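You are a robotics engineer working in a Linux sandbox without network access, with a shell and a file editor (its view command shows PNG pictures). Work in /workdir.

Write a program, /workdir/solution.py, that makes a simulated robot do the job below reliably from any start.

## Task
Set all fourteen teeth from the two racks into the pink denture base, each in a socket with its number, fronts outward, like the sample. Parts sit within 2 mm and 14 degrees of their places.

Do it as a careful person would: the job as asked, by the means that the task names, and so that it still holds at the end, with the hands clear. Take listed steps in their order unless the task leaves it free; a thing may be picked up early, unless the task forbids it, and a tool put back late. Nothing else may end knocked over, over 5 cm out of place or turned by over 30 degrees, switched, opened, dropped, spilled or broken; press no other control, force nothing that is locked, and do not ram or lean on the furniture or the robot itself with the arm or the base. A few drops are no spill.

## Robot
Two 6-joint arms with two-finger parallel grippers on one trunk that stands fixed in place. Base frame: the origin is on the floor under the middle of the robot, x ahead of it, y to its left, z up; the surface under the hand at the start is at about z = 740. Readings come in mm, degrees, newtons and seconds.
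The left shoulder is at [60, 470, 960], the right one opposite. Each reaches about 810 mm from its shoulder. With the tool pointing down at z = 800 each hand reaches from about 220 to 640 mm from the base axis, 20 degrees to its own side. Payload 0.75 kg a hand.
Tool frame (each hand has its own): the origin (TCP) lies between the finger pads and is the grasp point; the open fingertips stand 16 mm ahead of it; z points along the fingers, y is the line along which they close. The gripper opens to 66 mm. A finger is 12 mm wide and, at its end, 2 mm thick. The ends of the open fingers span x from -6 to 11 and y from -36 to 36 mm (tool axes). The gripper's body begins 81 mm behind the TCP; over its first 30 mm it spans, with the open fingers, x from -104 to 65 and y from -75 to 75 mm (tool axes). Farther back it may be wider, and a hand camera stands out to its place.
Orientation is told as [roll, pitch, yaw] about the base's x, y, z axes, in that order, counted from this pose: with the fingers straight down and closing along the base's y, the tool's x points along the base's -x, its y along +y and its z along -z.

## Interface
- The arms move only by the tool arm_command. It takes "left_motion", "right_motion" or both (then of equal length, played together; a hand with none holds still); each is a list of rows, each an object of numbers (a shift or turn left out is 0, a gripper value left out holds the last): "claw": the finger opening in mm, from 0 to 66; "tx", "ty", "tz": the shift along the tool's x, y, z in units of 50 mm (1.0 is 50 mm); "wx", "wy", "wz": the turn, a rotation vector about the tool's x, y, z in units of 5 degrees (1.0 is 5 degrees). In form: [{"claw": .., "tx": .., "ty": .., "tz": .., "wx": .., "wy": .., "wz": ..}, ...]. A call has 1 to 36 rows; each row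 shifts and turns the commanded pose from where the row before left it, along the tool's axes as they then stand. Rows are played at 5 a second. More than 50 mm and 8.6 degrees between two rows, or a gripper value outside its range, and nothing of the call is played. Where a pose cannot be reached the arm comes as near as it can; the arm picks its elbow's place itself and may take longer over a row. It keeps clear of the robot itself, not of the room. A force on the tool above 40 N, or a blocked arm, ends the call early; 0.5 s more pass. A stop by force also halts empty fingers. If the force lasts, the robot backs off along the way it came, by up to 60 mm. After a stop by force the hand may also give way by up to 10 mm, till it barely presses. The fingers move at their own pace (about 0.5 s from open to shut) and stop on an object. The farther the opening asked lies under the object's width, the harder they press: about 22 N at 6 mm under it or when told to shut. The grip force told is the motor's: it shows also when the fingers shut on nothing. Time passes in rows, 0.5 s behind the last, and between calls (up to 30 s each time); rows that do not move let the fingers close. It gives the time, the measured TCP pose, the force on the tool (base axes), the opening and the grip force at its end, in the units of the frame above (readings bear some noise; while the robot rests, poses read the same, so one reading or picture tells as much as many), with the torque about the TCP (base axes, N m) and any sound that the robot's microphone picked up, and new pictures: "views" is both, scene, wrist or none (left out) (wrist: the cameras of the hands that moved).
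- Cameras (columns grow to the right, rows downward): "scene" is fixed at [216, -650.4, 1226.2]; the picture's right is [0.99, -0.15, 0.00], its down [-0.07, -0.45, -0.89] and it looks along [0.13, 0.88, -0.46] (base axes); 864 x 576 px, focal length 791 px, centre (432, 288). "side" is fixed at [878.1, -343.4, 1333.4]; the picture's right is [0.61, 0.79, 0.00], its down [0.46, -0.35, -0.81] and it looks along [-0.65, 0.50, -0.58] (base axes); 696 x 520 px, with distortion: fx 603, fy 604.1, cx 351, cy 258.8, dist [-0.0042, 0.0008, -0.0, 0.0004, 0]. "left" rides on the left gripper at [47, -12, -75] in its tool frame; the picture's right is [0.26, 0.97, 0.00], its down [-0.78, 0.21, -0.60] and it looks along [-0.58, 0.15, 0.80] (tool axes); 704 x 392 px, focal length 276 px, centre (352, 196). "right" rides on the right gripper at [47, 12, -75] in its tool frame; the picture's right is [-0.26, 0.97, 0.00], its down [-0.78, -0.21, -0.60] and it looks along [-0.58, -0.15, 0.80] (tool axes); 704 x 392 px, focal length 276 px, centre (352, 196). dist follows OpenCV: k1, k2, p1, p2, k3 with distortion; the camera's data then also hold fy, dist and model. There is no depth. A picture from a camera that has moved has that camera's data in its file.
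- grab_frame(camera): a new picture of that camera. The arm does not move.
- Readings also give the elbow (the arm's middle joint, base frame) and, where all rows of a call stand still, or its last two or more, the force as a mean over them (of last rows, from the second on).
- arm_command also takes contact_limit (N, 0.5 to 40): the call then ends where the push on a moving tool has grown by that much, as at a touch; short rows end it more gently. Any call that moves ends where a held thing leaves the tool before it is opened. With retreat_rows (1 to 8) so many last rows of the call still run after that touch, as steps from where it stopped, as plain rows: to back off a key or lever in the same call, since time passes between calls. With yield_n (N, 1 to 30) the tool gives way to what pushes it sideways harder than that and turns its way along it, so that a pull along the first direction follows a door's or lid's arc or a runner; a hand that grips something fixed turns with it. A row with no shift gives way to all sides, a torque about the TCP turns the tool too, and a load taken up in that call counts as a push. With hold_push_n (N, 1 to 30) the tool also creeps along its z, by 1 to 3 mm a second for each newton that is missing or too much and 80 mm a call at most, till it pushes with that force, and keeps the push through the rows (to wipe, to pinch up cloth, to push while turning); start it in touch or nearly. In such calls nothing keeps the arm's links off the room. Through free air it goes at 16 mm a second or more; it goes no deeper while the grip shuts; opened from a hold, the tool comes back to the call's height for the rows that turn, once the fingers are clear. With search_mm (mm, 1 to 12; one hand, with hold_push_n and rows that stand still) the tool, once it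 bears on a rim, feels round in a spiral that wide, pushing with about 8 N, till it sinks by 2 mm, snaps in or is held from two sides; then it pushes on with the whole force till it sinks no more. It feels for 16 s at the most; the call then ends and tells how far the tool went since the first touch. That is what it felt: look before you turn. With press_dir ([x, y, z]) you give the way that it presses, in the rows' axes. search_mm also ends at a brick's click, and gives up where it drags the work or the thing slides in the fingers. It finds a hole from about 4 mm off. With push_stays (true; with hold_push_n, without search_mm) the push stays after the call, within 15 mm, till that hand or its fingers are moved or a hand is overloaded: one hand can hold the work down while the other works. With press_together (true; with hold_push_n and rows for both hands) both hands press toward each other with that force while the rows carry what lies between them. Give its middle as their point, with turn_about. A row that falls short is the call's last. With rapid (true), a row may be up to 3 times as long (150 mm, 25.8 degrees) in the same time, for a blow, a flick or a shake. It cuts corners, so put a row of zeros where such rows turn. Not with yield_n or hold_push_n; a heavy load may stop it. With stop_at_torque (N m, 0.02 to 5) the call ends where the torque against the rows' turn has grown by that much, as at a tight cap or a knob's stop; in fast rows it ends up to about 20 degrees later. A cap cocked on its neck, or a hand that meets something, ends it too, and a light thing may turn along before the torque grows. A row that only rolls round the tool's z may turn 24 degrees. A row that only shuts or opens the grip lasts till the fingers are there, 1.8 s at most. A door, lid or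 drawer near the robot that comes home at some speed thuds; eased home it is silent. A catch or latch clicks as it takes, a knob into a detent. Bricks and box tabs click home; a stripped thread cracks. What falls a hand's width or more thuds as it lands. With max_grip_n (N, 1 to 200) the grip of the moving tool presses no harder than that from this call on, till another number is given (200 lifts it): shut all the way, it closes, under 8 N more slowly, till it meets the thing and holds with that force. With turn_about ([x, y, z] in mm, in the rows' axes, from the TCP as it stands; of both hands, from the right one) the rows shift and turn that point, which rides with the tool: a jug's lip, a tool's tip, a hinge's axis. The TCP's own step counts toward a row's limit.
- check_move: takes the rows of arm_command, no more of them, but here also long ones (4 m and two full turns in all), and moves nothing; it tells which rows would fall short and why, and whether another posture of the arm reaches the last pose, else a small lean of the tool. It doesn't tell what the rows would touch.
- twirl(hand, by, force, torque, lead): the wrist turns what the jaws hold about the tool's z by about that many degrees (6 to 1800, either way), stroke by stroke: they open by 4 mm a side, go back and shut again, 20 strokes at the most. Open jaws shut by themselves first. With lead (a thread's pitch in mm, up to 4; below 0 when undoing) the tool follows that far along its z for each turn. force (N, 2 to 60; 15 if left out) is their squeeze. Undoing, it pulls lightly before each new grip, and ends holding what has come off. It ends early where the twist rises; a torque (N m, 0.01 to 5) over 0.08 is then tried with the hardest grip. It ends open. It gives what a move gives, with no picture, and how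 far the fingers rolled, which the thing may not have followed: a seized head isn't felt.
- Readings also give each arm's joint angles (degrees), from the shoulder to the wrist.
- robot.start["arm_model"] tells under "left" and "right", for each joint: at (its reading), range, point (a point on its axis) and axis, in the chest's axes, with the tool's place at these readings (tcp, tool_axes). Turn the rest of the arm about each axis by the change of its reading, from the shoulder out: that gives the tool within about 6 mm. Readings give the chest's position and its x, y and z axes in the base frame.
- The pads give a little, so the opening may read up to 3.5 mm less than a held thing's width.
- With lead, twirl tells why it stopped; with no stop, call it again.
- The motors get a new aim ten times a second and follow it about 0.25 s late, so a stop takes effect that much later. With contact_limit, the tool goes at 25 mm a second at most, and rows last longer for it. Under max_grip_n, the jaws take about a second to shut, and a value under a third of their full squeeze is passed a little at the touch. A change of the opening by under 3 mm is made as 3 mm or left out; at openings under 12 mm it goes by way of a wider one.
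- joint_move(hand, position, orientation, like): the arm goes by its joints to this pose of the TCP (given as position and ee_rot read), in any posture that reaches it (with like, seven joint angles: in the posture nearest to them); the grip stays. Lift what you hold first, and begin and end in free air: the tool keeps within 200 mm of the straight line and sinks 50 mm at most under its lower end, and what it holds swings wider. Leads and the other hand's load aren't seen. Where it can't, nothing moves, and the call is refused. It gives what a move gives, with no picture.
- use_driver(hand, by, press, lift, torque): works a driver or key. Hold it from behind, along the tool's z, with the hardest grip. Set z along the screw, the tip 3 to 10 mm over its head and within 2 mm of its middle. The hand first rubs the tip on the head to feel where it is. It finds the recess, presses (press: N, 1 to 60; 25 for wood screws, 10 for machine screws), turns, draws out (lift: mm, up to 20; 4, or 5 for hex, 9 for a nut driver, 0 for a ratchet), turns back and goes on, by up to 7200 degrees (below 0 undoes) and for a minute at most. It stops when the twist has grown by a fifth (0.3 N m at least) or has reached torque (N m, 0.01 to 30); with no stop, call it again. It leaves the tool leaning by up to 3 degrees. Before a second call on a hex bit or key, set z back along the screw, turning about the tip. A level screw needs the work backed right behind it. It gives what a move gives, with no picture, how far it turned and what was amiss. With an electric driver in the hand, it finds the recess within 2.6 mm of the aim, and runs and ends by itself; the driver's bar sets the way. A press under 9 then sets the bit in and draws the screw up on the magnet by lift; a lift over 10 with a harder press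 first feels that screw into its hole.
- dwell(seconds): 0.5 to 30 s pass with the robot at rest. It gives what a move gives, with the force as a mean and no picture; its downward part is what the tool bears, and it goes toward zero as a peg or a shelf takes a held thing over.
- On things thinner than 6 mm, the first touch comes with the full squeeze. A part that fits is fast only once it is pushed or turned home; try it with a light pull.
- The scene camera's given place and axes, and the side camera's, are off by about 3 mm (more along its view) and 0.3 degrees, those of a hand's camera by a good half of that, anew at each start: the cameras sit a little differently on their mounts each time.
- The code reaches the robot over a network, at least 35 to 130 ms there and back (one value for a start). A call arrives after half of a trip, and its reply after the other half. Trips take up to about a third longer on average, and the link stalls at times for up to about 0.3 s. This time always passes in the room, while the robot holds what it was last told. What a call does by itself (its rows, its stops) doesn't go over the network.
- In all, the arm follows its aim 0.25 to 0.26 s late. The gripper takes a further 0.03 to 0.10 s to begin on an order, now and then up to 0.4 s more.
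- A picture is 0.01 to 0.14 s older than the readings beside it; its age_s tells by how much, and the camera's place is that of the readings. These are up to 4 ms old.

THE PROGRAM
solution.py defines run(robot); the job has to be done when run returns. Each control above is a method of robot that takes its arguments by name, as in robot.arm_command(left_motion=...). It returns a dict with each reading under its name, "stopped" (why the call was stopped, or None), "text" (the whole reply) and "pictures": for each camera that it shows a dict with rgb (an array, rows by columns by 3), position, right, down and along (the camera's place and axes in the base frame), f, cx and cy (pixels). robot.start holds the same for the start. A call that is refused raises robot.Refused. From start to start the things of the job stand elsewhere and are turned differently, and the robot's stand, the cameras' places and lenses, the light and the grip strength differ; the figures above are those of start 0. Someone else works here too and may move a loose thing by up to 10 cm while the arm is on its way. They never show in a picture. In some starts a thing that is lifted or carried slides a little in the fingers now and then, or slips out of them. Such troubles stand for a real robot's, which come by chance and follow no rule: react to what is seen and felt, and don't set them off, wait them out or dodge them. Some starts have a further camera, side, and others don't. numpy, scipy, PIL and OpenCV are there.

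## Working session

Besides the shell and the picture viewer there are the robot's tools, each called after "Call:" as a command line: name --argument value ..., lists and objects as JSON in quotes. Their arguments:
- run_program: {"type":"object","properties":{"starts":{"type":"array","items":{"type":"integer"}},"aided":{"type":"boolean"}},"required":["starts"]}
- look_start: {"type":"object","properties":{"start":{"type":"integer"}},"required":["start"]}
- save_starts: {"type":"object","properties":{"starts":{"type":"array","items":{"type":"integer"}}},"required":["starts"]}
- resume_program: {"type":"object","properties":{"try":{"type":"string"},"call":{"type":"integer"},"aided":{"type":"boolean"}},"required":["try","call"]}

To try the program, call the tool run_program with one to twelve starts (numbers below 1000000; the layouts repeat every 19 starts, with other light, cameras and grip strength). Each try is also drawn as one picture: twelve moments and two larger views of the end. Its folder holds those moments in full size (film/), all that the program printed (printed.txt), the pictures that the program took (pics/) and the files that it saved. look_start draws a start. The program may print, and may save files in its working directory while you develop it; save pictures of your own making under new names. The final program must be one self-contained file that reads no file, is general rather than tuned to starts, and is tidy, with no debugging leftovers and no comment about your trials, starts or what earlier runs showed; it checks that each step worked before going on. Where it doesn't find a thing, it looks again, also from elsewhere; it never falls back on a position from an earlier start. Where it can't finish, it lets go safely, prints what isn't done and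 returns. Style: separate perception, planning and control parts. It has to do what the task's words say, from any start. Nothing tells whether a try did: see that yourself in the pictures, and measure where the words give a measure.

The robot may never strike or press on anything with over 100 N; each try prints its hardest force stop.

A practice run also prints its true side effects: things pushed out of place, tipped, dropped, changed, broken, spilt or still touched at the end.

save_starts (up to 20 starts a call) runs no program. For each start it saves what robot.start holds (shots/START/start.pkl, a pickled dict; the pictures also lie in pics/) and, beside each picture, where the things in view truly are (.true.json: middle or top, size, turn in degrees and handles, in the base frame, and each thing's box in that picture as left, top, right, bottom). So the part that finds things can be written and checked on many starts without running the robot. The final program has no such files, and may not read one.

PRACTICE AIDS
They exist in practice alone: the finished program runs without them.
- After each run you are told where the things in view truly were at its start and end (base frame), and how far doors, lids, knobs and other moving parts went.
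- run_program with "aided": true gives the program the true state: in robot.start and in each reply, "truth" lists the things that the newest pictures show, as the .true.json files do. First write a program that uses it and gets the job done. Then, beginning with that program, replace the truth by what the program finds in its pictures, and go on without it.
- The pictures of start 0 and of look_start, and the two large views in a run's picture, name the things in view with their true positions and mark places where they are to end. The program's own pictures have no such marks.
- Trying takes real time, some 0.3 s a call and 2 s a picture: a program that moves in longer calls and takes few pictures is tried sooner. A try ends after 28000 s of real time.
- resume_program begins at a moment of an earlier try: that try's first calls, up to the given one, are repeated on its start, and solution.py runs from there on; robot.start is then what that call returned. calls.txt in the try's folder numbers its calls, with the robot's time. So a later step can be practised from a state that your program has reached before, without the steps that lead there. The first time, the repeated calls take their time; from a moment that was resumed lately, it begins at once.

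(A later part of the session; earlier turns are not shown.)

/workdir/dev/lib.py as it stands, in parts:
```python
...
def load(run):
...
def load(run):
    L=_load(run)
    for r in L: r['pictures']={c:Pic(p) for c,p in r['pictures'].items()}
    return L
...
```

Call:
run_program --starts '[53,54,56,57,58,59,61,62]' --aided false

```text
start 53: the program ran to its end; ended at 1046 s after 504 calls; force stops 0; side effects: none; picture: runs/027_start53/film.png
truly, at the start (base frame, mm): pink denture base middle [388.0, 87.0, 772.0], turned -87.0 degrees; central incisor middle [375.0, 281.0, 749.0], turned 60.0 degrees; lateral incisor middle [466.0, -7.0, 748.0], turned 35.0 degrees; canine middle [273.0, 122.0, 749.0], turned 93.0 degrees; premolar middle [345.0, 253.0, 748.0], turned 127.0 degrees; premolar middle [286.0, 364.0, 748.0], turned -11.0 degrees; molar middle [469.0, 212.0, 748.0], turned -103.0 degrees; molar middle [520.0, 322.0, 748.0], turned 112.0 degrees; central incisor middle [514.0, 17.0, 749.0], turned -145.0 degrees; lateral incisor middle [512.0, 111.0, 748.0], turned 130.0 degrees; canine middle [346.0, -55.0, 749.0], turned -89.0 degrees; premolar middle [476.0, -100.0, 748.0], turned -165.0 degrees; premolar middle [494.0, -15.0, 748.0], turned 140.0 degrees; molar middle [507.0, -213.0, 748.0], turned -66.0 degrees; molar middle [475.0, 47.0, 748.0], turned 92.0 degrees; tooth rack middle [420.0, -100.0, 746.0], turned -90.0 degrees
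truly, at the end (base frame, mm): pink denture base middle [388.0, 88.0, 772.0], turned -87.0 degrees; central incisor middle [364.0, 91.0, 806.0], turned -99.0 degrees; lateral incisor middle [366.0, 98.0, 805.0], turned -120.0 degrees; canine middle [371.0, 104.0, 806.0], turned -139.0 degrees; premolar middle [380.0, 67.0, 805.0], turned 156.0 degrees; premolar middle [387.0, 64.0, 805.0], turned -17.0 degrees; molar middle [395.0, 62.0, 805.0], turned -8.0 degrees; molar middle [393.0, 114.0, 805.0], turned -167.0 degrees; central incisor middle [365.0, 82.0, 806.0], turned -75.0 degrees; lateral incisor middle [368.0, 75.0, 805.0], turned -55.0 degrees; canine middle [373.0, 70.0, 806.0], turned -36.0 degrees; premolar middle [378.0, 108.0, 805.0], turned -151.0 degrees; premolar middle [384.0, 111.0, 805.0], turned 22.0 degrees; molar middle [405.0, 62.0, 805.0], turned -1.0 degrees; molar middle [403.0, 116.0, 805.0], turned -173.0 degrees; sample denture middle [408.0, -275.0, 760.0], turned -90.0 degrees
truly, parts that move: dial turns from 0 (shut) to 355 (open) degrees: 0 at the start, 0 to 0 on the way, 0 at the end; kitchen scale tare button slides from 0 (shut) to 2 (open) mm: -0 at the start, -0 to -0 on the way, -0 at the end
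All fourteen teeth are set.

start 54: the program ran to its end; ended at 1196 s after 563 calls; force stops 0; side effects: none; picture: runs/027_start54/film.png
truly, at the start (base frame, mm): pink denture base middle [415.0, 62.0, 772.0], turned -87.0 degrees; central incisor middle [319.0, 172.0, 749.0], turned -163.0 degrees; lateral incisor middle [514.0, 301.0, 748.0], turned -159.0 degrees; canine middle [649.0, 114.0, 749.0], turned 161.0 degrees; premolar middle [327.0, 112.0, 748.0], turned -87.0 degrees; premolar middle [379.0, 290.0, 748.0], turned -40.0 degrees; molar middle [368.0, 136.0, 748.0], turned 80.0 degrees; molar middle [328.0, 141.0, 748.0], turned -167.0 degrees; central incisor middle [346.0, -35.0, 749.0], turned 86.0 degrees; lateral incisor middle [345.0, 263.0, 748.0], turned -22.0 degrees; canine middle [491.0, -11.0, 749.0], turned 98.0 degrees; premolar middle [570.0, -231.0, 748.0], turned -83.0 degrees; premolar middle [493.0, -70.0, 748.0], turned -111.0 degrees; molar middle [498.0, -132.0, 748.0], turned 23.0 degrees; molar middle [309.0, -70.0, 748.0], turned 53.0 degrees; tooth rack middle [420.0, -100.0, 746.0], turned -90.0 degrees
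truly, at the end (base frame, mm): pink denture base middle [414.0, 63.0, 772.0], turned -88.0 degrees; central incisor middle [390.0, 66.0, 806.0], turned -100.0 degrees; lateral incisor middle [394.0, 50.0, 805.0], turned -56.0 degrees; canine middle [397.0, 79.0, 806.0], turned -139.0 degrees; premolar middle [404.0, 83.0, 805.0], turned 29.0 degrees; premolar middle [411.0, 86.0, 805.0], turned 21.0 degrees; molar middle [421.0, 37.0, 805.0], turned -8.0 degrees; molar middle [419.0, 89.0, 805.0], turned -166.0 degrees; central incisor middle [390.0, 57.0, 806.0], turned -76.0 degrees; lateral incisor middle [393.0, 73.0, 805.0], turned -121.0 degrees; canine middle [399.0, 45.0, 806.0], turned -36.0 degrees; premolar middle [406.0, 41.0, 805.0], turned 154.0 degrees; premolar middle [413.0, 39.0, 805.0], turned -16.0 degrees; molar middle [431.0, 36.0, 805.0], turned -2.0 degrees; molar middle [429.0, 91.0, 805.0], turned -174.0 degrees; sample denture middle [408.0, -275.0, 760.0], turned -90.0 degrees
truly, parts that move: dial turns from 0 (shut) to 355 (open) degrees: 0 at the start, 0 to 0 on the way, 0 at the end; kitchen scale tare button slides from 0 (shut) to 2 (open) mm: -0 at the start, -0 to -0 on the way, -0 at the end
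Recovering: the fingers could not be brought round the molar.
All fourteen teeth are set.

start 56: the program ran to its end; ended at 1200 s after 588 calls; force stops 0; side effects: none; picture: runs/027_start56/film.png
truly, at the start (base frame, mm): pink denture base middle [383.0, 10.0, 772.0], turned 121.0 degrees; central incisor middle [484.0, 49.0, 749.0], turned 83.0 degrees; lateral incisor middle [491.0, 237.0, 748.0], turned 162.0 degrees; canine middle [352.0, 213.0, 749.0], turned 92.0 degrees; premolar middle [282.0, 145.0, 748.0], turned 7.0 degrees; premolar middle [443.0, 307.0, 748.0], turned -27.0 degrees; molar middle [458.0, 135.0, 748.0], turned 25.0 degrees; molar middle [359.0, 142.0, 748.0], turned 169.0 degrees; central incisor middle [333.0, -152.0, 749.0], turned 54.0 degrees; lateral incisor middle [509.0, -147.0, 748.0], turned -32.0 degrees; canine middle [505.0, -225.0, 749.0], turned -7.0 degrees; premolar middle [483.0, -128.0, 748.0], turned 38.0 degrees; premolar middle [497.0, 23.0, 748.0], turned -80.0 degrees; molar middle [360.0, -144.0, 748.0], turned 167.0 degrees; molar middle [480.0, -169.0, 748.0], turned 172.0 degrees; tooth rack middle [420.0, -150.0, 746.0], turned -90.0 degrees
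truly, at the end (base frame, mm): pink denture base middle [382.0, 10.0, 772.0], turned 120.0 degrees; central incisor middle [405.0, 18.0, 806.0], turned 108.0 degrees; lateral incisor middle [395.0, 30.0, 805.0], turned 153.0 degrees; canine middle [405.0, 3.0, 806.0], turned 70.0 degrees; premolar middle [380.0, 33.0, 805.0], turned -177.0 degrees; premolar middle [372.0, 32.0, 805.0], turned -169.0 degrees; molar middle [364.0, 29.0, 805.0], turned -161.0 degrees; molar middle [354.0, 25.0, 805.0], turned 26.0 degrees; central incisor middle [401.0, 25.0, 806.0], turned 132.0 degrees; lateral incisor middle [406.0, 10.0, 805.0], turned 87.0 degrees; canine middle [388.0, 32.0, 806.0], turned 173.0 degrees; premolar middle [396.0, -10.0, 805.0], turned 49.0 degrees; premolar middle [401.0, -4.0, 805.0], turned -124.0 degrees; molar middle [390.0, -16.0, 805.0], turned 41.0 degrees; molar middle [382.0, -22.0, 805.0], turned 34.0 degrees; sample denture middle [408.0, -325.0, 760.0], turned -90.0 degrees
truly, parts that move: dial turns from 0 (shut) to 355 (open) degrees: 0 at the start, 0 to 0 on the way, 0 at the end; kitchen scale tare button slides from 0 (shut) to 2 (open) mm: -0 at the start, -0 to -0 on the way, -0 at the end
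Recovering: the fingers could not be brought round the molar.
All fourteen teeth are set.

start 57: the program ran to its end; ended at 1007 s after 486 calls; force stops 0; side effects: none; picture: runs/027_start57/film.png
truly, at the start (base frame, mm): pink denture base middle [324.0, 70.0, 772.0], turned -43.0 degrees; central incisor middle [329.0, -31.0, 749.0], turned 78.0 degrees; lateral incisor middle [514.0, -11.0, 748.0], turned -126.0 degrees; canine middle [606.0, 57.0, 749.0], turned 53.0 degrees; premolar middle [378.0, 210.0, 748.0], turned 68.0 degrees; premolar middle [376.0, 165.0, 748.0], turned 129.0 degrees; molar middle [492.0, 230.0, 748.0], turned -69.0 degrees; molar middle [561.0, 237.0, 748.0], turned 4.0 degrees; central incisor middle [420.0, 49.0, 749.0], turned -174.0 degrees; lateral incisor middle [461.0, -101.0, 748.0], turned 70.0 degrees; canine middle [503.0, 125.0, 749.0], turned 90.0 degrees; premolar middle [363.0, -132.0, 748.0], turned -72.0 degrees; premolar middle [472.0, 37.0, 748.0], turned -15.0 degrees; molar middle [429.0, 115.0, 748.0], turned 7.0 degrees; molar middle [472.0, -170.0, 748.0], turned -104.0 degrees; tooth rack middle [420.0, -100.0, 746.0], turned -90.0 degrees
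truly, at the end (base frame, mm): pink denture base middle [324.0, 70.0, 772.0], turned -43.0 degrees; central incisor middle [311.0, 50.0, 806.0], turned -32.0 degrees; lateral incisor middle [301.0, 63.0, 805.0], turned -75.0 degrees; canine middle [325.0, 47.0, 806.0], turned 9.0 degrees; premolar middle [305.0, 85.0, 805.0], turned 66.0 degrees; premolar middle [302.0, 78.0, 805.0], turned -106.0 degrees; molar middle [309.0, 92.0, 805.0], turned 58.0 degrees; molar middle [355.0, 64.0, 805.0], turned 42.0 degrees; central incisor middle [304.0, 56.0, 806.0], turned -55.0 degrees; lateral incisor middle [318.0, 47.0, 805.0], turned -10.0 degrees; canine middle [300.0, 70.0, 806.0], turned -94.0 degrees; premolar middle [339.0, 52.0, 805.0], turned -152.0 degrees; premolar middle [333.0, 49.0, 805.0], turned 21.0 degrees; molar middle [315.0, 101.0, 805.0], turned -129.0 degrees; molar middle [347.0, 57.0, 805.0], turned 37.0 degrees; sample denture middle [408.0, -275.0, 760.0], turned -90.0 degrees
truly, parts that move: dial turns from 0 (shut) to 355 (open) degrees: 0 at the start, 0 to 0 on the way, 0 at the end; kitchen scale tare button slides from 0 (shut) to 2 (open) mm: -0 at the start, -0 to -0 on the way, -0 at the end
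All fourteen teeth are set.

start 58: the program ran to its end; ended at 1664 s after 760 calls; force stops 0; side effects: none; picture: runs/027_start58/film.png
truly, at the start (base frame, mm): pink denture base middle [449.0, 97.0, 772.0], turned 93.0 degrees; central incisor middle [503.0, 1.0, 749.0], turned -63.0 degrees; lateral incisor middle [294.0, -49.0, 748.0], turned 110.0 degrees; canine middle [612.0, 247.0, 749.0], turned -93.0 degrees; premolar middle [309.0, 98.0, 748.0], turned -107.0 degrees; premolar middle [596.0, 360.0, 748.0], turned -107.0 degrees; molar middle [320.0, 22.0, 748.0], turned -15.0 degrees; molar middle [353.0, 158.0, 748.0], turned -86.0 degrees; central incisor middle [294.0, -197.0, 749.0], turned -66.0 degrees; lateral incisor middle [488.0, -163.0, 748.0], turned 36.0 degrees; canine middle [461.0, -103.0, 749.0], turned 124.0 degrees; premolar middle [471.0, -80.0, 748.0], turned -87.0 degrees; premolar middle [493.0, 206.0, 748.0], turned 95.0 degrees; molar middle [478.0, -5.0, 748.0], turned 84.0 degrees; molar middle [338.0, -76.0, 748.0], turned -26.0 degrees; tooth rack middle [420.0, 240.0, 746.0], turned -90.0 degrees
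truly, at the end (base frame, mm): pink denture base middle [449.0, 98.0, 772.0], turned 93.0 degrees; central incisor middle [472.0, 103.0, 806.0], turned 105.0 degrees; lateral incisor middle [470.0, 87.0, 805.0], turned 61.0 degrees; canine middle [464.0, 116.0, 806.0], turned 145.0 degrees; premolar middle [457.0, 119.0, 805.0], turned 157.0 degrees; premolar middle [459.0, 77.0, 805.0], turned 29.0 degrees; molar middle [441.0, 123.0, 805.0], turned -7.0 degrees; molar middle [444.0, 71.0, 805.0], turned 14.0 degrees; central incisor middle [473.0, 95.0, 806.0], turned 80.0 degrees; lateral incisor middle [469.0, 110.0, 805.0], turned 126.0 degrees; canine middle [466.0, 81.0, 806.0], turned 42.0 degrees; premolar middle [450.0, 121.0, 805.0], turned 165.0 degrees; premolar middle [453.0, 74.0, 805.0], turned 22.0 degrees; molar middle [431.0, 124.0, 805.0], turned 0.0 degrees; molar middle [434.0, 69.0, 805.0], turned 5.0 degrees; sample denture middle [408.0, -275.0, 760.0], turned -90.0 degrees
truly, parts that move: dial turns from 0 (shut) to 355 (open) degrees: 0 at the start, 0 to 0 on the way, 0 at the end; kitchen scale tare button slides from 0 (shut) to 2 (open) mm: -0 at the start, -0 to -0 on the way, -0 at the end
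Recovering: the fingers could not be brought round the premolar.
All fourteen teeth are set.

start 59: the program ran to its end; ended at 1172 s after 559 calls; force stops 0; side effects: none; picture: runs/027_start59/film.png
truly, at the start (base frame, mm): pink denture base middle [373.0, 63.0, 772.0], turned 85.0 degrees; central incisor middle [569.0, -6.0, 749.0], turned -122.0 degrees; lateral incisor middle [537.0, -239.0, 748.0], turned -174.0 degrees; canine middle [404.0, -88.0, 749.0], turned 1.0 degrees; premolar middle [543.0, 308.0, 748.0], turned -156.0 degrees; premolar middle [412.0, 263.0, 748.0], turned -16.0 degrees; molar middle [405.0, 225.0, 748.0], turned 145.0 degrees; molar middle [568.0, 208.0, 748.0], turned -151.0 degrees; central incisor middle [551.0, -99.0, 749.0], turned 3.0 degrees; lateral incisor middle [512.0, 22.0, 748.0], turned -11.0 degrees; canine middle [408.0, -186.0, 749.0], turned 154.0 degrees; premolar middle [354.0, -160.0, 748.0], turned 110.0 degrees; premolar middle [487.0, 43.0, 748.0], turned -128.0 degrees; molar middle [459.0, 34.0, 748.0], turned -76.0 degrees; molar middle [489.0, 94.0, 748.0], turned 167.0 degrees; tooth rack middle [470.0, 190.0, 746.0], turned -90.0 degrees
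truly, at the end (base frame, mm): pink denture base middle [373.0, 63.0, 772.0], turned 84.0 degrees; central incisor middle [396.0, 65.0, 806.0], turned 100.0 degrees; lateral incisor middle [394.0, 72.0, 805.0], turned 117.0 degrees; canine middle [390.0, 78.0, 806.0], turned 136.0 degrees; premolar middle [379.0, 41.0, 805.0], turned -159.0 degrees; premolar middle [384.0, 83.0, 805.0], turned 148.0 degrees; molar middle [354.0, 37.0, 805.0], turned 178.0 degrees; molar middle [364.0, 38.0, 805.0], turned 5.0 degrees; central incisor middle [396.0, 56.0, 806.0], turned 72.0 degrees; lateral incisor middle [392.0, 50.0, 805.0], turned 52.0 degrees; canine middle [387.0, 44.0, 806.0], turned 33.0 degrees; premolar middle [373.0, 39.0, 805.0], turned 13.0 degrees; premolar middle [377.0, 86.0, 805.0], turned -25.0 degrees; molar middle [369.0, 89.0, 805.0], turned -16.0 degrees; molar middle [359.0, 92.0, 805.0], turned 170.0 degrees; sample denture middle [458.0, -325.0, 760.0], turned -90.0 degrees
truly, parts that move: dial turns from 0 (shut) to 355 (open) degrees: 0 at the start, 0 to 0 on the way, 0 at the end; kitchen scale tare button slides from 0 (shut) to 2 (open) mm: -0 at the start, -0 to -0 on the way, -0 at the end
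All fourteen teeth are set.

start 61: the program ran to its end; ended at 1132 s after 554 calls; force stops 0; side effects: none; picture: runs/027_start61/film.png
truly, at the start (base frame, mm): pink denture base middle [476.0, 6.0, 772.0], turned -78.0 degrees; central incisor middle [326.0, -26.0, 749.0], turned -57.0 degrees; lateral incisor middle [508.0, 127.0, 748.0], turned 122.0 degrees; canine middle [434.0, 336.0, 749.0], turned 81.0 degrees; premolar middle [543.0, 92.0, 748.0], turned -128.0 degrees; premolar middle [343.0, 162.0, 748.0], turned -14.0 degrees; molar middle [370.0, 161.0, 748.0], turned 80.0 degrees; molar middle [569.0, 370.0, 748.0], turned -150.0 degrees; central incisor middle [369.0, -153.0, 749.0], turned -134.0 degrees; lateral incisor middle [373.0, 12.0, 748.0], turned 41.0 degrees; canine middle [409.0, 98.0, 749.0], turned -135.0 degrees; premolar middle [536.0, 143.0, 748.0], turned 34.0 degrees; premolar middle [363.0, 67.0, 748.0], turned 70.0 degrees; molar middle [556.0, -218.0, 748.0], turned 3.0 degrees; molar middle [380.0, -95.0, 748.0], turned -147.0 degrees; tooth rack middle [470.0, -150.0, 746.0], turned -90.0 degrees
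truly, at the end (base frame, mm): pink denture base middle [476.0, 5.0, 772.0], turned -78.0 degrees; central incisor middle [452.0, 5.0, 806.0], turned -90.0 degrees; lateral incisor middle [454.0, 12.0, 805.0], turned -108.0 degrees; canine middle [464.0, -15.0, 806.0], turned -28.0 degrees; premolar middle [469.0, 28.0, 805.0], turned -149.0 degrees; premolar middle [472.0, -17.0, 805.0], turned 163.0 degrees; molar middle [476.0, 32.0, 805.0], turned -157.0 degrees; molar middle [486.0, 35.0, 805.0], turned -163.0 degrees; central incisor middle [454.0, -4.0, 806.0], turned -66.0 degrees; lateral incisor middle [458.0, -10.0, 805.0], turned -50.0 degrees; canine middle [457.0, 19.0, 806.0], turned -133.0 degrees; premolar middle [479.0, -18.0, 805.0], turned -7.0 degrees; premolar middle [463.0, 24.0, 805.0], turned 39.0 degrees; molar middle [498.0, -18.0, 805.0], turned 8.0 degrees; molar middle [488.0, -19.0, 805.0], turned -178.0 degrees; sample denture middle [458.0, -325.0, 760.0], turned -90.0 degrees
truly, parts that move: dial turns from 0 (shut) to 355 (open) degrees: 0 at the start, 0 to 0 on the way, 0 at the end; kitchen scale tare button slides from 0 (shut) to 2 (open) mm: -0 at the start, -0 to -0 on the way, -0 at the end
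All fourteen teeth are set.

start 62: the program ran to its end; ended at 2169 s after 954 calls; force stops 0; side effects: none; picture: runs/027_start62/film.png
truly, at the start (base frame, mm): pink denture base middle [444.0, -2.0, 772.0], turned 91.0 degrees; central incisor middle [543.0, 77.0, 749.0], turned -44.0 degrees; lateral incisor middle [566.0, -3.0, 748.0], turned 94.0 degrees; canine middle [397.0, 202.0, 749.0], turned 173.0 degrees; premolar middle [524.0, 1.0, 748.0], turned -101.0 degrees; premolar middle [579.0, 243.0, 748.0], turned 178.0 degrees; molar middle [515.0, 174.0, 748.0], turned 66.0 degrees; molar middle [510.0, 75.0, 748.0], turned 165.0 degrees; central incisor middle [519.0, -158.0, 749.0], turned 140.0 degrees; lateral incisor middle [397.0, 106.0, 748.0], turned -134.0 degrees; canine middle [416.0, 158.0, 749.0], turned -110.0 degrees; premolar middle [332.0, -219.0, 748.0], turned -129.0 degrees; premolar middle [355.0, -124.0, 748.0], turned -149.0 degrees; molar middle [536.0, -246.0, 748.0], turned 114.0 degrees; molar middle [611.0, -52.0, 748.0], turned -123.0 degrees; tooth rack middle [470.0, -150.0, 746.0], turned -90.0 degrees
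truly, at the end (base frame, mm): pink denture base middle [444.0, -1.0, 772.0], turned 91.0 degrees; central incisor middle [468.0, -5.0, 806.0], turned 76.0 degrees; lateral incisor middle [465.0, -13.0, 805.0], turned 58.0 degrees; canine middle [460.0, -19.0, 806.0], turned 40.0 degrees; premolar middle [453.0, 20.0, 805.0], turned -26.0 degrees; premolar middle [446.0, 22.0, 805.0], turned 162.0 degrees; molar middle [428.0, 25.0, 805.0], turned 177.0 degrees; molar middle [438.0, 24.0, 805.0], turned 170.0 degrees; central incisor middle [468.0, 3.0, 806.0], turned 103.0 degrees; lateral incisor middle [465.0, 10.0, 805.0], turned 124.0 degrees; canine middle [460.0, 16.0, 806.0], turned 144.0 degrees; premolar middle [447.0, -25.0, 805.0], turned -161.0 degrees; premolar middle [454.0, -22.0, 805.0], turned 28.0 degrees; molar middle [439.0, -27.0, 805.0], turned 11.0 degrees; molar middle [428.0, -29.0, 805.0], turned -175.0 degrees; sample denture middle [458.0, -325.0, 760.0], turned -90.0 degrees
truly, parts that move: dial turns from 0 (shut) to 355 (open) degrees: 0 at the start, 0 to 0 on the way, 0 at the end; kitchen scale tare button slides from 0 (shut) to 2 (open) mm: -0 at the start, -0 to -0 on the way, -0 at the end
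Recovering: the right arm stopped: stopped in row 5 (right hand): the held thing left the tool; the commanded pose is now the measured one.
Recovering: the premolar is no longer where it was.
All fourteen teeth are set.
```

```bash
cd /workdir; cat src/b_parts.py src/bb_teeth.py; sed -n 1,40p src/a_head.py
```

```text
# ======================================================================================
# Shapes of the parts
# ======================================================================================

TABLE_Z = 740.0
RIM_Z = TABLE_Z + 64.5      # the level of the sockets' rims
BASE_RADIUS = 50.0
PALATE_DEPTH = 9.5          # below the rims; the plate round the gum is lower still
RACK_Z = TABLE_Z + 13
SOCKET_DEPTH = 7.4
ROOT_LENGTH = 8.0
CROWN = np.array([0.0, 0.0, 12.0])      # the middle of a crown, from the tip of its root

# One side of the arch, sockets 1 to 7, in the base's frame (origin level with the rims,
# front toward -y): x, y, yaw, depth, width at the front and at the back, kind of tooth.
SOCKET_TABLE = (
    (4.36, -23.98, 11.8, 5.66, 6.45, 3.73, 'central incisor'),
    (11.60, -21.02, 33.0, 4.99, 5.01, 2.95, 'lateral incisor'),
    (17.04, -16.00, 51.1, 6.22, 5.55, 3.45, 'canine'),
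    (21.05, -9.55, 63.5, 6.83, 4.31, 4.31, 'premolar'),
    (23.89, -2.76, 70.9, 6.83, 4.31, 4.31, 'premolar'),
    (26.12, 5.82, 79.5, 8.05, 7.10, 7.10, 'molar'),
    (27.36, 16.11, 85.6, 8.05, 7.10, 7.10, 'molar'),
)
GUM_WIDTH = 13.5
GUM_END = (27.5, 23.0)

# One finger, in the tool's frame with y counted from its gripping edge: three corners of the
# tip, then the same three edges further back.
FINGER = np.array([[9.21, 0.0, 15.71], [9.21, 1.54, 15.71], [-0.68, 0.0, 15.71],
                   [14.62, 2.31, -10.0], [14.62, 11.98, -10.0], [-9.48, 2.31, -10.0]])
FINGERTIP = np.array([4.3, 0.0, 15.7])      # the middle between the two tips
GRIP_POINT = FINGERTIP - (0, 0, 1.5)
WIDE_OPEN = 66.0
EMPTY = 0.7         # fingers that shut to within this of what was asked hold nothing
PINCH = 2.2         # asked to shut this much under a tooth's width, the fingers hold it gently
PAD_GIVE = 1.2      # by how much the opening reads less than a held tooth's width


def finger_corners(opening, side):
    return (FINGER + [0, opening / 2, 0]) * [1, side, 1]


def outline_fingers():
    """Points all over the outside of the shut fingers, and the side that each is on."""
    heights = np.array([15.7, 13, 10, 6, 0, -10, -20, -33, -46, -62])
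    sections = [np.interp(-heights, (-15.7, 10, 20, 46, 62), limits) for limits in
                ((-0.7, -9.5, -14, -24, -24), (9.2, 14.6, 18, 26, 26), (0, 2.3, 3, 5, 5), (1.5, 12, 18, 32, 36))]
    rows = np.array([(x, side * y, z, 0, side, 0) for z, low, high, inner, outer in zip(heights, *sections)
                     for x in np.linspace(low, high, 7) for y in (inner, outer) for side in (1, -1)])
    return rows[:, :3], rows[:, 3:]


FINGER_POINTS, FINGER_SIDES = outline_fingers()
# Points on the undersides of the rest of the gripper: its rail, its camera, and the box at its back.
BODY_POINTS = np.array([(x, y, -68) for x in (-30, -10, 10, 30) for y in np.linspace(-76, 76, 9)]
                       + [(x, y, z) for x, z in ((42, -70), (54, -63), (65, -73), (-55, -110), (-80, -108), (-104, -103))
                          for y in (-23, 0, 23)], float)


def finger_points(opening):
    return FINGER_POINTS + np.asarray(opening)[..., None, None] / 2 * FINGER_SIDES


@dataclass(eq=False)
class Socket:
    name: str
    kind: str
    frame: np.ndarray       # in the base's frame, like the tooth's but level with the rim
    rim: np.ndarray         # four corners, anticlockwise, in the base's frame

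    @property
    def seat(self):
        """The pose of a seated tooth in the base's frame."""
        return self.frame @ shift(0, 0, -SOCKET_DEPTH)

    def holds(self, frame):
        """Whether a tooth that is seen in some pose in the base's frame is seated here."""
        return length(carry(frame, CROWN) - carry(self.seat, CROWN) - 0.5 * UP) < 2.2 and tilt_of(frame) < 25


def make_sockets():
    """The sockets in their order along the arch."""
    sockets = []
    for side, label in ((-1, 'left'), (1, 'right')):
        for number, (x, y, yaw, depth, front, back, kind) in list(enumerate(SOCKET_TABLE, 1))[::side]:
            frame = standing(side * x, y, 0, side * yaw)
            rim = np.array([[-front, -depth, 0], [front, -depth, 0], [back, depth, 0], [-back, depth, 0]]) / 2
            sockets.append(Socket(f'{number} {label}', kind, frame, carry(frame, rim)))
    return sockets


SOCKETS = make_sockets()
GUM_LINE = np.array([(-GUM_END[0], GUM_END[1], 0), *(socket.frame[:3, 3] for socket in SOCKETS), (*GUM_END, 0)])


# Each crown is a blend of lumps with hollows cut out of it.  Both are rounded boxes: the middle's
# y and z, half width, half depth, height below and above the middle, squareness of the level and
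# of the upright section, and how y leans with z.
CROWNS = {
    'central incisor': (
        [(-0.05, 11.94, 3.14, 2.84, 5.87, 3.37, 2.93, 3.29, 0.07),
         (-1.09, 13.44, 3.45, 1.09, 4.14, 3.3, 3.3, 2.75, -0.07)],
        [(3.33, 15.35, 5.09, 3.35, 6.56, 4.26, 2.99, 2.57, -0.13)]),
    'lateral incisor': (
        [(0.2, 11.84, 2.39, 3.04, 5.19, 3.31, 2.91, 3.54, 0.13),
         (-1.18, 13.48, 2.57, 1, 3.61, 2.79, 3.51, 2.91, 0.02)],
        [(4.58, 14.22, 4.85, 4.38, 5.72, 4.59, 2.95, 2.3, -0.14)]),
    'canine': (
        [(-0.32, 10.45, 3.03, 3.34, 4.24, 5.68, 2.31, 2.22, -0.11),
         (-0.87, 11.8, 3.07, 2.37, 4.54, 5.86, 2.34, 2.35, -0.08)],
        [(3.03, 16.64, 4.11, 2.2, 5.58, 3.59, 2.74, 2.5, -0.11)]),
    'premolar': (
        [(0, 11.17, 2.96, 4.1, 4.31, 4.53, 2.63, 2.69, 0)],
        [(0, 18.81, 100, 3.69, 5, 5, 1, 1, 0)]),
    'molar': (
        [(0, 11.34, 4.49, 4.89, 4.54, 4.38, 2.97, 3.18, 0)],
        [(0, 18.77, 100, 5.44, 5, 5, 1, 1, 0),
         (0, 19.5, 6.63, 100, 5, 5, 1, 1, 0)]),
}
ROOT_PLAY = (1.12, 0.22)        # how far the root lies inside its socket's rim, at its tip and top


def rounded_box(x, y, z, numbers):
    """About how far the points of a grid are from the surface of a lump."""
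    middle_y, middle_z, wide, deep, below, above, level, upright, lean = numbers
    y, z = y - middle_y - lean * (z - middle_z), z - middle_z
    size = (np.abs(x / wide) ** level + np.abs(y / deep) ** level) ** (upright / level)
    size = (size + np.abs(z / np.where(z < 0, below, above)) ** upright) ** (1 / upright)
    return (size - 1) / (length(np.stack(np.gradient(size, Shape.STEP), -1)) + 1e-3)


class Shape:
    """A kind of tooth.  Its frame is at the root's tip, with z up and the front toward -y."""

    STEP = 0.25
    CORNER = np.array([-6.5, -7.0, -1.5])
    COUNTS = np.array([53, 57, 87])

    def __init__(self, kind, lumps, hollows, cut=0.0):
        """cut is how much of the root is left out."""
        self.kind = kind
        self.period = 180 if 'molar' in kind else 360       # the turn after which it looks the same
        x, y, z = np.ix_(*[low + self.STEP * np.arange(count) for low, count in zip(self.CORNER, self.COUNTS)])
        crown = -0.35 * np.logaddexp.reduce([-rounded_box(x, y, z, lump) / 0.35 for lump in lumps])
        for hollow in hollows:
            crown = 0.1 * np.logaddexp(crown / 0.1, -rounded_box(x, y, z, hollow) / 0.1)
        depth, front, back = next(row[3:6] for row in SOCKET_TABLE if row[6] == kind)
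        slant = (back - front) / depth / 2
        sides = np.maximum((np.abs(x) - (front + back) / 4 - slant * y) / np.hypot(1, slant), np.abs(y) - depth / 2)
        walls = np.maximum(sides + np.interp(z, (0, ROOT_LENGTH), ROOT_PLAY), z - ROOT_LENGTH)
        self.distances = np.maximum(np.minimum(crown, walls), cut - z).astype(np.float32)
        normals = unit(np.stack(np.gradient(self.distances), -1))
        shelter = ndimage.gaussian_filter(np.clip(0.5 - self.distances / self.STEP, 0, 1), 1.0 / self.STEP)
        self.table = np.concatenate([self.distances[..., None], normals, shelter[..., None]], -1).reshape(-1, 5)

    @cached_property
    def surface(self):
        """Points all over the tooth."""
        cells = np.argwhere(np.abs(self.distances[::2, ::2, ::2]) < self.STEP) * 2
        values = self.table[np.ravel_multi_index(cells.T, self.COUNTS)]
        return self.CORNER + cells * self.STEP - values[:, :1] * values[:, 1:4]

    @cached_property
    def height(self):
        return self.surface[:, 2].max()

    def cells(self, points):
        return np.clip((points - self.CORNER) / self.STEP, 0, self.COUNTS - 1.001)

    def lookup(self, points):
        """For each point: its distance from the surface, the normal, and how sheltered it is."""
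        cells = self.cells(points)
        whole = cells.astype(int)
        strides = np.array([self.COUNTS[1] * self.COUNTS[2], self.COUNTS[2], 1])
        values = self.table[(np.indices((2, 2, 2)).T @ strides)[..., None] + whole @ strides]
        for share in (cells - whole).T[::-1, :, None].astype(np.float32):
            values = values[0] + share * (values[1] - values[0])
        return values

    def trace(self, origins, directions):
        """Follow rays: which come near the tooth, and how far it is to their first and deepest points."""
        with np.errstate(divide='ignore'):
            ends = (np.array([self.CORNER + 1, self.CORNER + self.COUNTS * self.STEP - 1])[:, None] - origins) / directions
        near, far = ends.min(0).max(1), ends.max(0).min(1)
        rays = np.flatnonzero(far > near)
        origins, directions, near, far = origins[rays], directions[rays], near[rays], far[rays]

        def distances(along):
            cells = (self.cells(origins + along[..., None] * directions) + 0.5).astype(int)
            return self.distances[cells[..., 0], cells[..., 1], cells[..., 2]]

        along, first = near, near
        least = np.full(len(rays), 9.0)
        deepest = near
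        for _ in range(22):
            distance = distances(along)
            first = np.where((distance < least) & (least > 0.0), along, first)
            deepest, least = np.where(distance < least, along, deepest), np.minimum(distance, least)
            along = np.minimum(along + np.maximum(0.85 * distance, 0.5), far)
        keep = least < 0.8
        rays, origins, directions, first, deepest = (item[keep] for item in (rays, origins, directions, first, deepest))
        for step in (0.4, 0.2):
            trials = deepest + np.array([[-step], [0], [step]])
            values = self.lookup((origins + trials[..., None] * directions).reshape(-1, 3))[:, 0].reshape(3, -1)
            deepest = trials[values.argmin(0), np.arange(len(rays))]
        return rays, first, deepest


SHAPES = {kind: Shape(kind, *crown) for kind, crown in CROWNS.items()}
SEATED_SHAPES = {kind: Shape(kind, *crown, cut=SOCKET_DEPTH) for kind, crown in CROWNS.items()}


"""Set fourteen teeth into the numbered sockets of the pink denture base.

Each arm first calibrates its joints and hand camera against its own fingers, the base and
the teeth.  Every tooth is then recognised by fitting shape models to close views, taken by
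the crown, measured again in the fingers, lowered into its socket and checked there.

Units are millimetres and degrees.  A pose is a 4 x 4 matrix; most helpers also take stacks of them.
"""
from collections import Counter
from contextlib import suppress
from copy import copy
from dataclasses import dataclass, field, replace
from functools import cached_property, partial
from itertools import islice

import cv2
import numpy as np
from scipy import ndimage
from scipy.optimize import least_squares, linear_sum_assignment
from scipy.spatial.transform import Rotation

# ======================================================================================
# Geometry
# ======================================================================================

UP = np.array([0.0, 0.0, 1.0])


def pose(rotation=np.eye(3), position=(0, 0, 0)):
    count = np.broadcast_shapes(np.shape(rotation)[:-2], np.shape(position)[:-1])
    result = np.zeros(count + (4, 4))
    result[..., :3, :3], result[..., :3, 3], result[..., 3, 3] = rotation, position, 1
    return result


def shift(x, y, z):
    return pose(position=(x, y, z))


def turn(axis, degrees):
```

View /workdir/runs/027_start62/film.png

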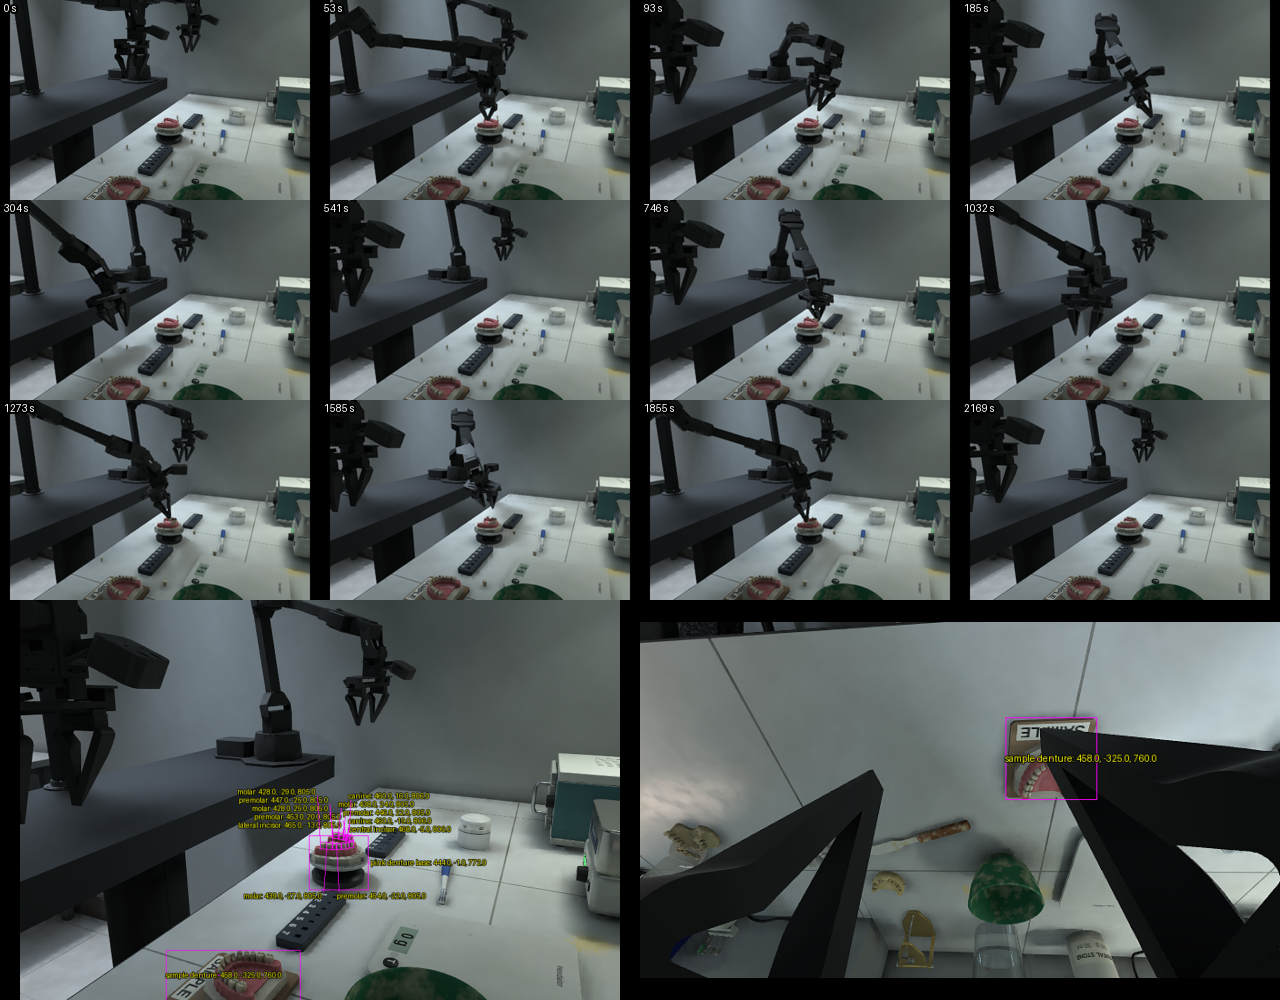

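```bash
cd /workdir; ls runs/027_start53; ls runs/027_start53/pics | wc -l; ls runs/027_start53/pics | head -12; ls runs/027_start53/pics | tail -6; ls; ls dev | tr '\n' ' '; cat runs/027_start53/printed.txt | head
```

```text
calls.txt
film
film.png
pics
printed.txt
solution.py
380
000_left.json
000_left.png
000_right.json
000_right.png
000_scene.json
000_scene.png
000_side.json
000_side.png
003_left.json
003_left.png
005_left.json
005_left.png
549_left.json
549_left.png
550_left.json
550_left.png
551_left.json
551_left.png
__pycache__
dev
old
out
pics
runs
shots
solution.py
src
start0
a1.py a10.py a11.py a2.py a3.py a4.py a5.py a6.py a7.py a8.py a9.py a9b.py arm.py b1.py b2.py b3.py b4.py b5.py b6.py b7.py base.py bb_teeth_fit.py bs.py build.sh c1.py c2.py c3.py closeinst_off.py d1.py d2.py d3.py d4.py d5.py d6.py d7.py d8.py d9.py e1.py e2.py e3.py e4.py e5.py e6.py ed.py f1.py f2.py f3.py f4.py f5.py f6.py f7.py f8.py f9.py f_fit_old.py fitshape.py g1.py g2.py g3.py g4.py g5.py g6.py h1.py h10.py h11.py h12.py h2.py h3.py h4.py h5.py h6.py h7.py h8.py h9.py i1.py i2.py i3.py i4.py i5.py i6.py insp.py j1.py j10.py j11.py j12.py j13.py j14.py j15.py j2.py j3.py j4.py j5.py j6.py j7.py j8.py j9.py k1.py k2.py k3.py k4.py k5.py k6.py k7.py kin.py kv.py l1.py l2.py l3.py l4.py l5.py lib.py m1.py m10.py m11.py m12.py m2.py m3.py m4.py m5.py m6.py m7.py m8.py m9.py mk.sh mont.py n1.py n2.py n3.py n4.py n5.py n6.py p1.py p2.py p3.py p4.py p5.py p6.py p7.py p8.py p9.py q1.py q2.py q3.py r1.py r2.txt relief_off.py rp.py s1.py s2.py s3.py s4.py showfit.py sm.sh summ.py t1.py t2.py teeth.py tort.py v.py wrap.py All fourteen teeth are set.
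```

```bash
cd /workdir; python3 - <<'E'
import cv2,glob,numpy as np
fs=sorted(glob.glob('runs/027_start53/pics/*_left.png')+glob.glob('runs/027_start53/pics/*_right.png'))
pick=[fs[i] for i in (8,14,30,60,-3,-1)]
print(pick)
ims=[cv2.imread(f) for f in pick]
cv2.imwrite('out/a.png',np.vstack([np.hstack(ims[i:i+2]) for i in (0,2,4)]))
E
```

```text
['runs/027_start53/pics/011_left.png', 'runs/027_start53/pics/022_right.png', 'runs/027_start53/pics/051_right.png', 'runs/027_start53/pics/100_left.png', 'runs/027_start53/pics/549_left.png', 'runs/027_start53/pics/551_left.png']
```

View /workdir/out/a.png

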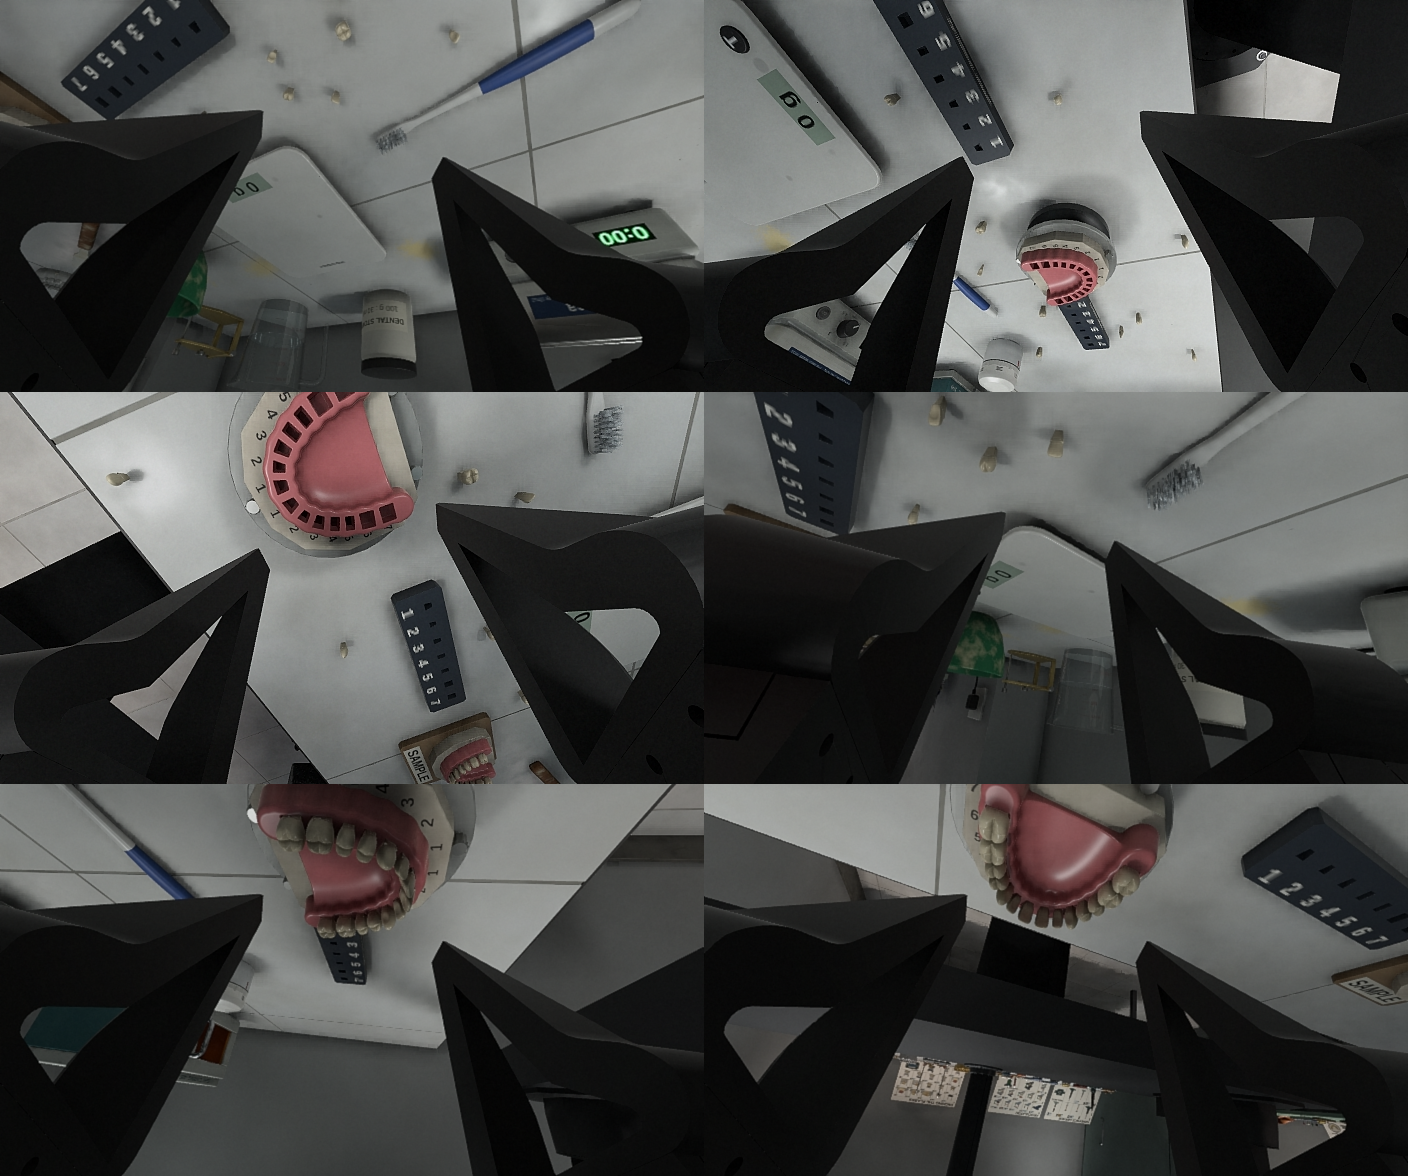

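```bash
cd /workdir; ls shots | head -30 | tr '\n' ' '; f=$(ls shots/0/pics/*scene*.true.json shots/0/*.true.json 2>/dev/null | head -1); echo $f; python3 - <<E
import json
d=json.load(open("$f"))
d=d if isinstance(d,list) else d.get('things',d)
for t in d: print(t)
E
```

```text
0 1 10 11 12 13 14 15 16 17 18 2 21 26 3 4 5 6 7 8 9 shots/0/pics/000_scene.true.json
{'name': 'pink denture base', 'centre': [324.0, 70.0, 772.0], 'size': [100.0, 100.0, 64.0], 'yaw': -43.0, 'tilt': 0, 'foot_top_z': [740.0, 804.0], 'box': [384, 310, 477, 401]}
{'name': 'central incisor', 'centre': [329.0, -31.0, 749.0], 'size': [7.0, 6.0, 17.0], 'yaw': 78.0, 'tilt': 0, 'foot_top_z': [740.0, 757.0], 'box': [447, 419, 454, 436]}
{'name': 'lateral incisor', 'centre': [514.0, -11.0, 748.0], 'size': [5.0, 6.0, 16.0], 'yaw': -126.0, 'tilt': 0, 'foot_top_z': [740.0, 756.0], 'box': [619, 393, 625, 408]}
{'name': 'canine', 'centre': [606.0, 56.0, 749.0], 'size': [7.0, 7.0, 18.0], 'yaw': 53.0, 'tilt': 0, 'foot_top_z': [740.0, 758.0], 'box': [675, 352, 682, 366]}
{'name': 'premolar', 'centre': [378.0, 210.0, 748.0], 'size': [6.0, 8.0, 16.0], 'yaw': 68.0, 'tilt': 0, 'foot_top_z': [740.0, 756.0], 'box': [453, 303, 460, 315]}
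{'name': 'premolar', 'centre': [376.0, 165.0, 748.0], 'size': [6.0, 8.0, 16.0], 'yaw': 129.0, 'tilt': 0, 'foot_top_z': [740.0, 756.0]}
{'name': 'molar', 'centre': [492.0, 230.0, 748.0], 'size': [9.0, 10.0, 15.0], 'yaw': -69.0, 'tilt': 0, 'foot_top_z': [740.0, 755.0], 'box': [536, 289, 544, 302]}
{'name': 'molar', 'centre': [561.0, 237.0, 748.0], 'size': [9.0, 10.0, 15.0], 'yaw': 3.0, 'tilt': 0, 'foot_top_z': [740.0, 755.0], 'box': [585, 283, 593, 296]}
{'name': 'central incisor', 'centre': [420.0, 49.0, 749.0], 'size': [7.0, 6.0, 17.0], 'yaw': -174.0, 'tilt': 0, 'foot_top_z': [740.0, 757.0], 'box': [517, 368, 524, 383]}
{'name': 'lateral incisor', 'centre': [461.0, -101.0, 748.0], 'size': [5.0, 6.0, 16.0], 'yaw': 70.0, 'tilt': 0, 'foot_top_z': [740.0, 756.0], 'box': [599, 453, 606, 469]}
{'name': 'canine', 'centre': [503.0, 125.0, 749.0], 'size': [7.0, 7.0, 18.0], 'yaw': 90.0, 'tilt': 0, 'foot_top_z': [740.0, 758.0], 'box': [569, 328, 576, 342]}
{'name': 'premolar', 'centre': [363.0, -132.0, 748.0], 'size': [6.0, 8.0, 16.0], 'yaw': -72.0, 'tilt': 0, 'foot_top_z': [740.0, 756.0], 'box': [503, 486, 512, 503]}
{'name': 'premolar', 'centre': [472.0, 37.0, 748.0], 'size': [6.0, 8.0, 16.0], 'yaw': -15.0, 'tilt': 0, 'foot_top_z': [740.0, 756.0], 'box': [567, 371, 573, 386]}
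{'name': 'molar', 'centre': [429.0, 115.0, 748.0], 'size': [9.0, 10.0, 15.0], 'yaw': 7.0, 'tilt': 0, 'foot_top_z': [740.0, 755.0], 'box': [510, 337, 518, 351]}
{'name': 'molar', 'centre': [472.0, -170.0, 748.0], 'size': [9.0, 10.0, 15.0], 'yaw': -104.0, 'tilt': 0, 'foot_top_z': [740.0, 755.0], 'box': [636, 503, 649, 522]}
{'name': 'dial', 'centre': [580.0, 310.0, 788.0], 'moves': 'turns', 'axis': [0.0, 0.0, -1.0], 'pivot': [580.0, 310.0, 779.0], 'now': 0.0, 'shut_open': [0.0, 355.0], 'box': [565, 224, 611, 256]}
```

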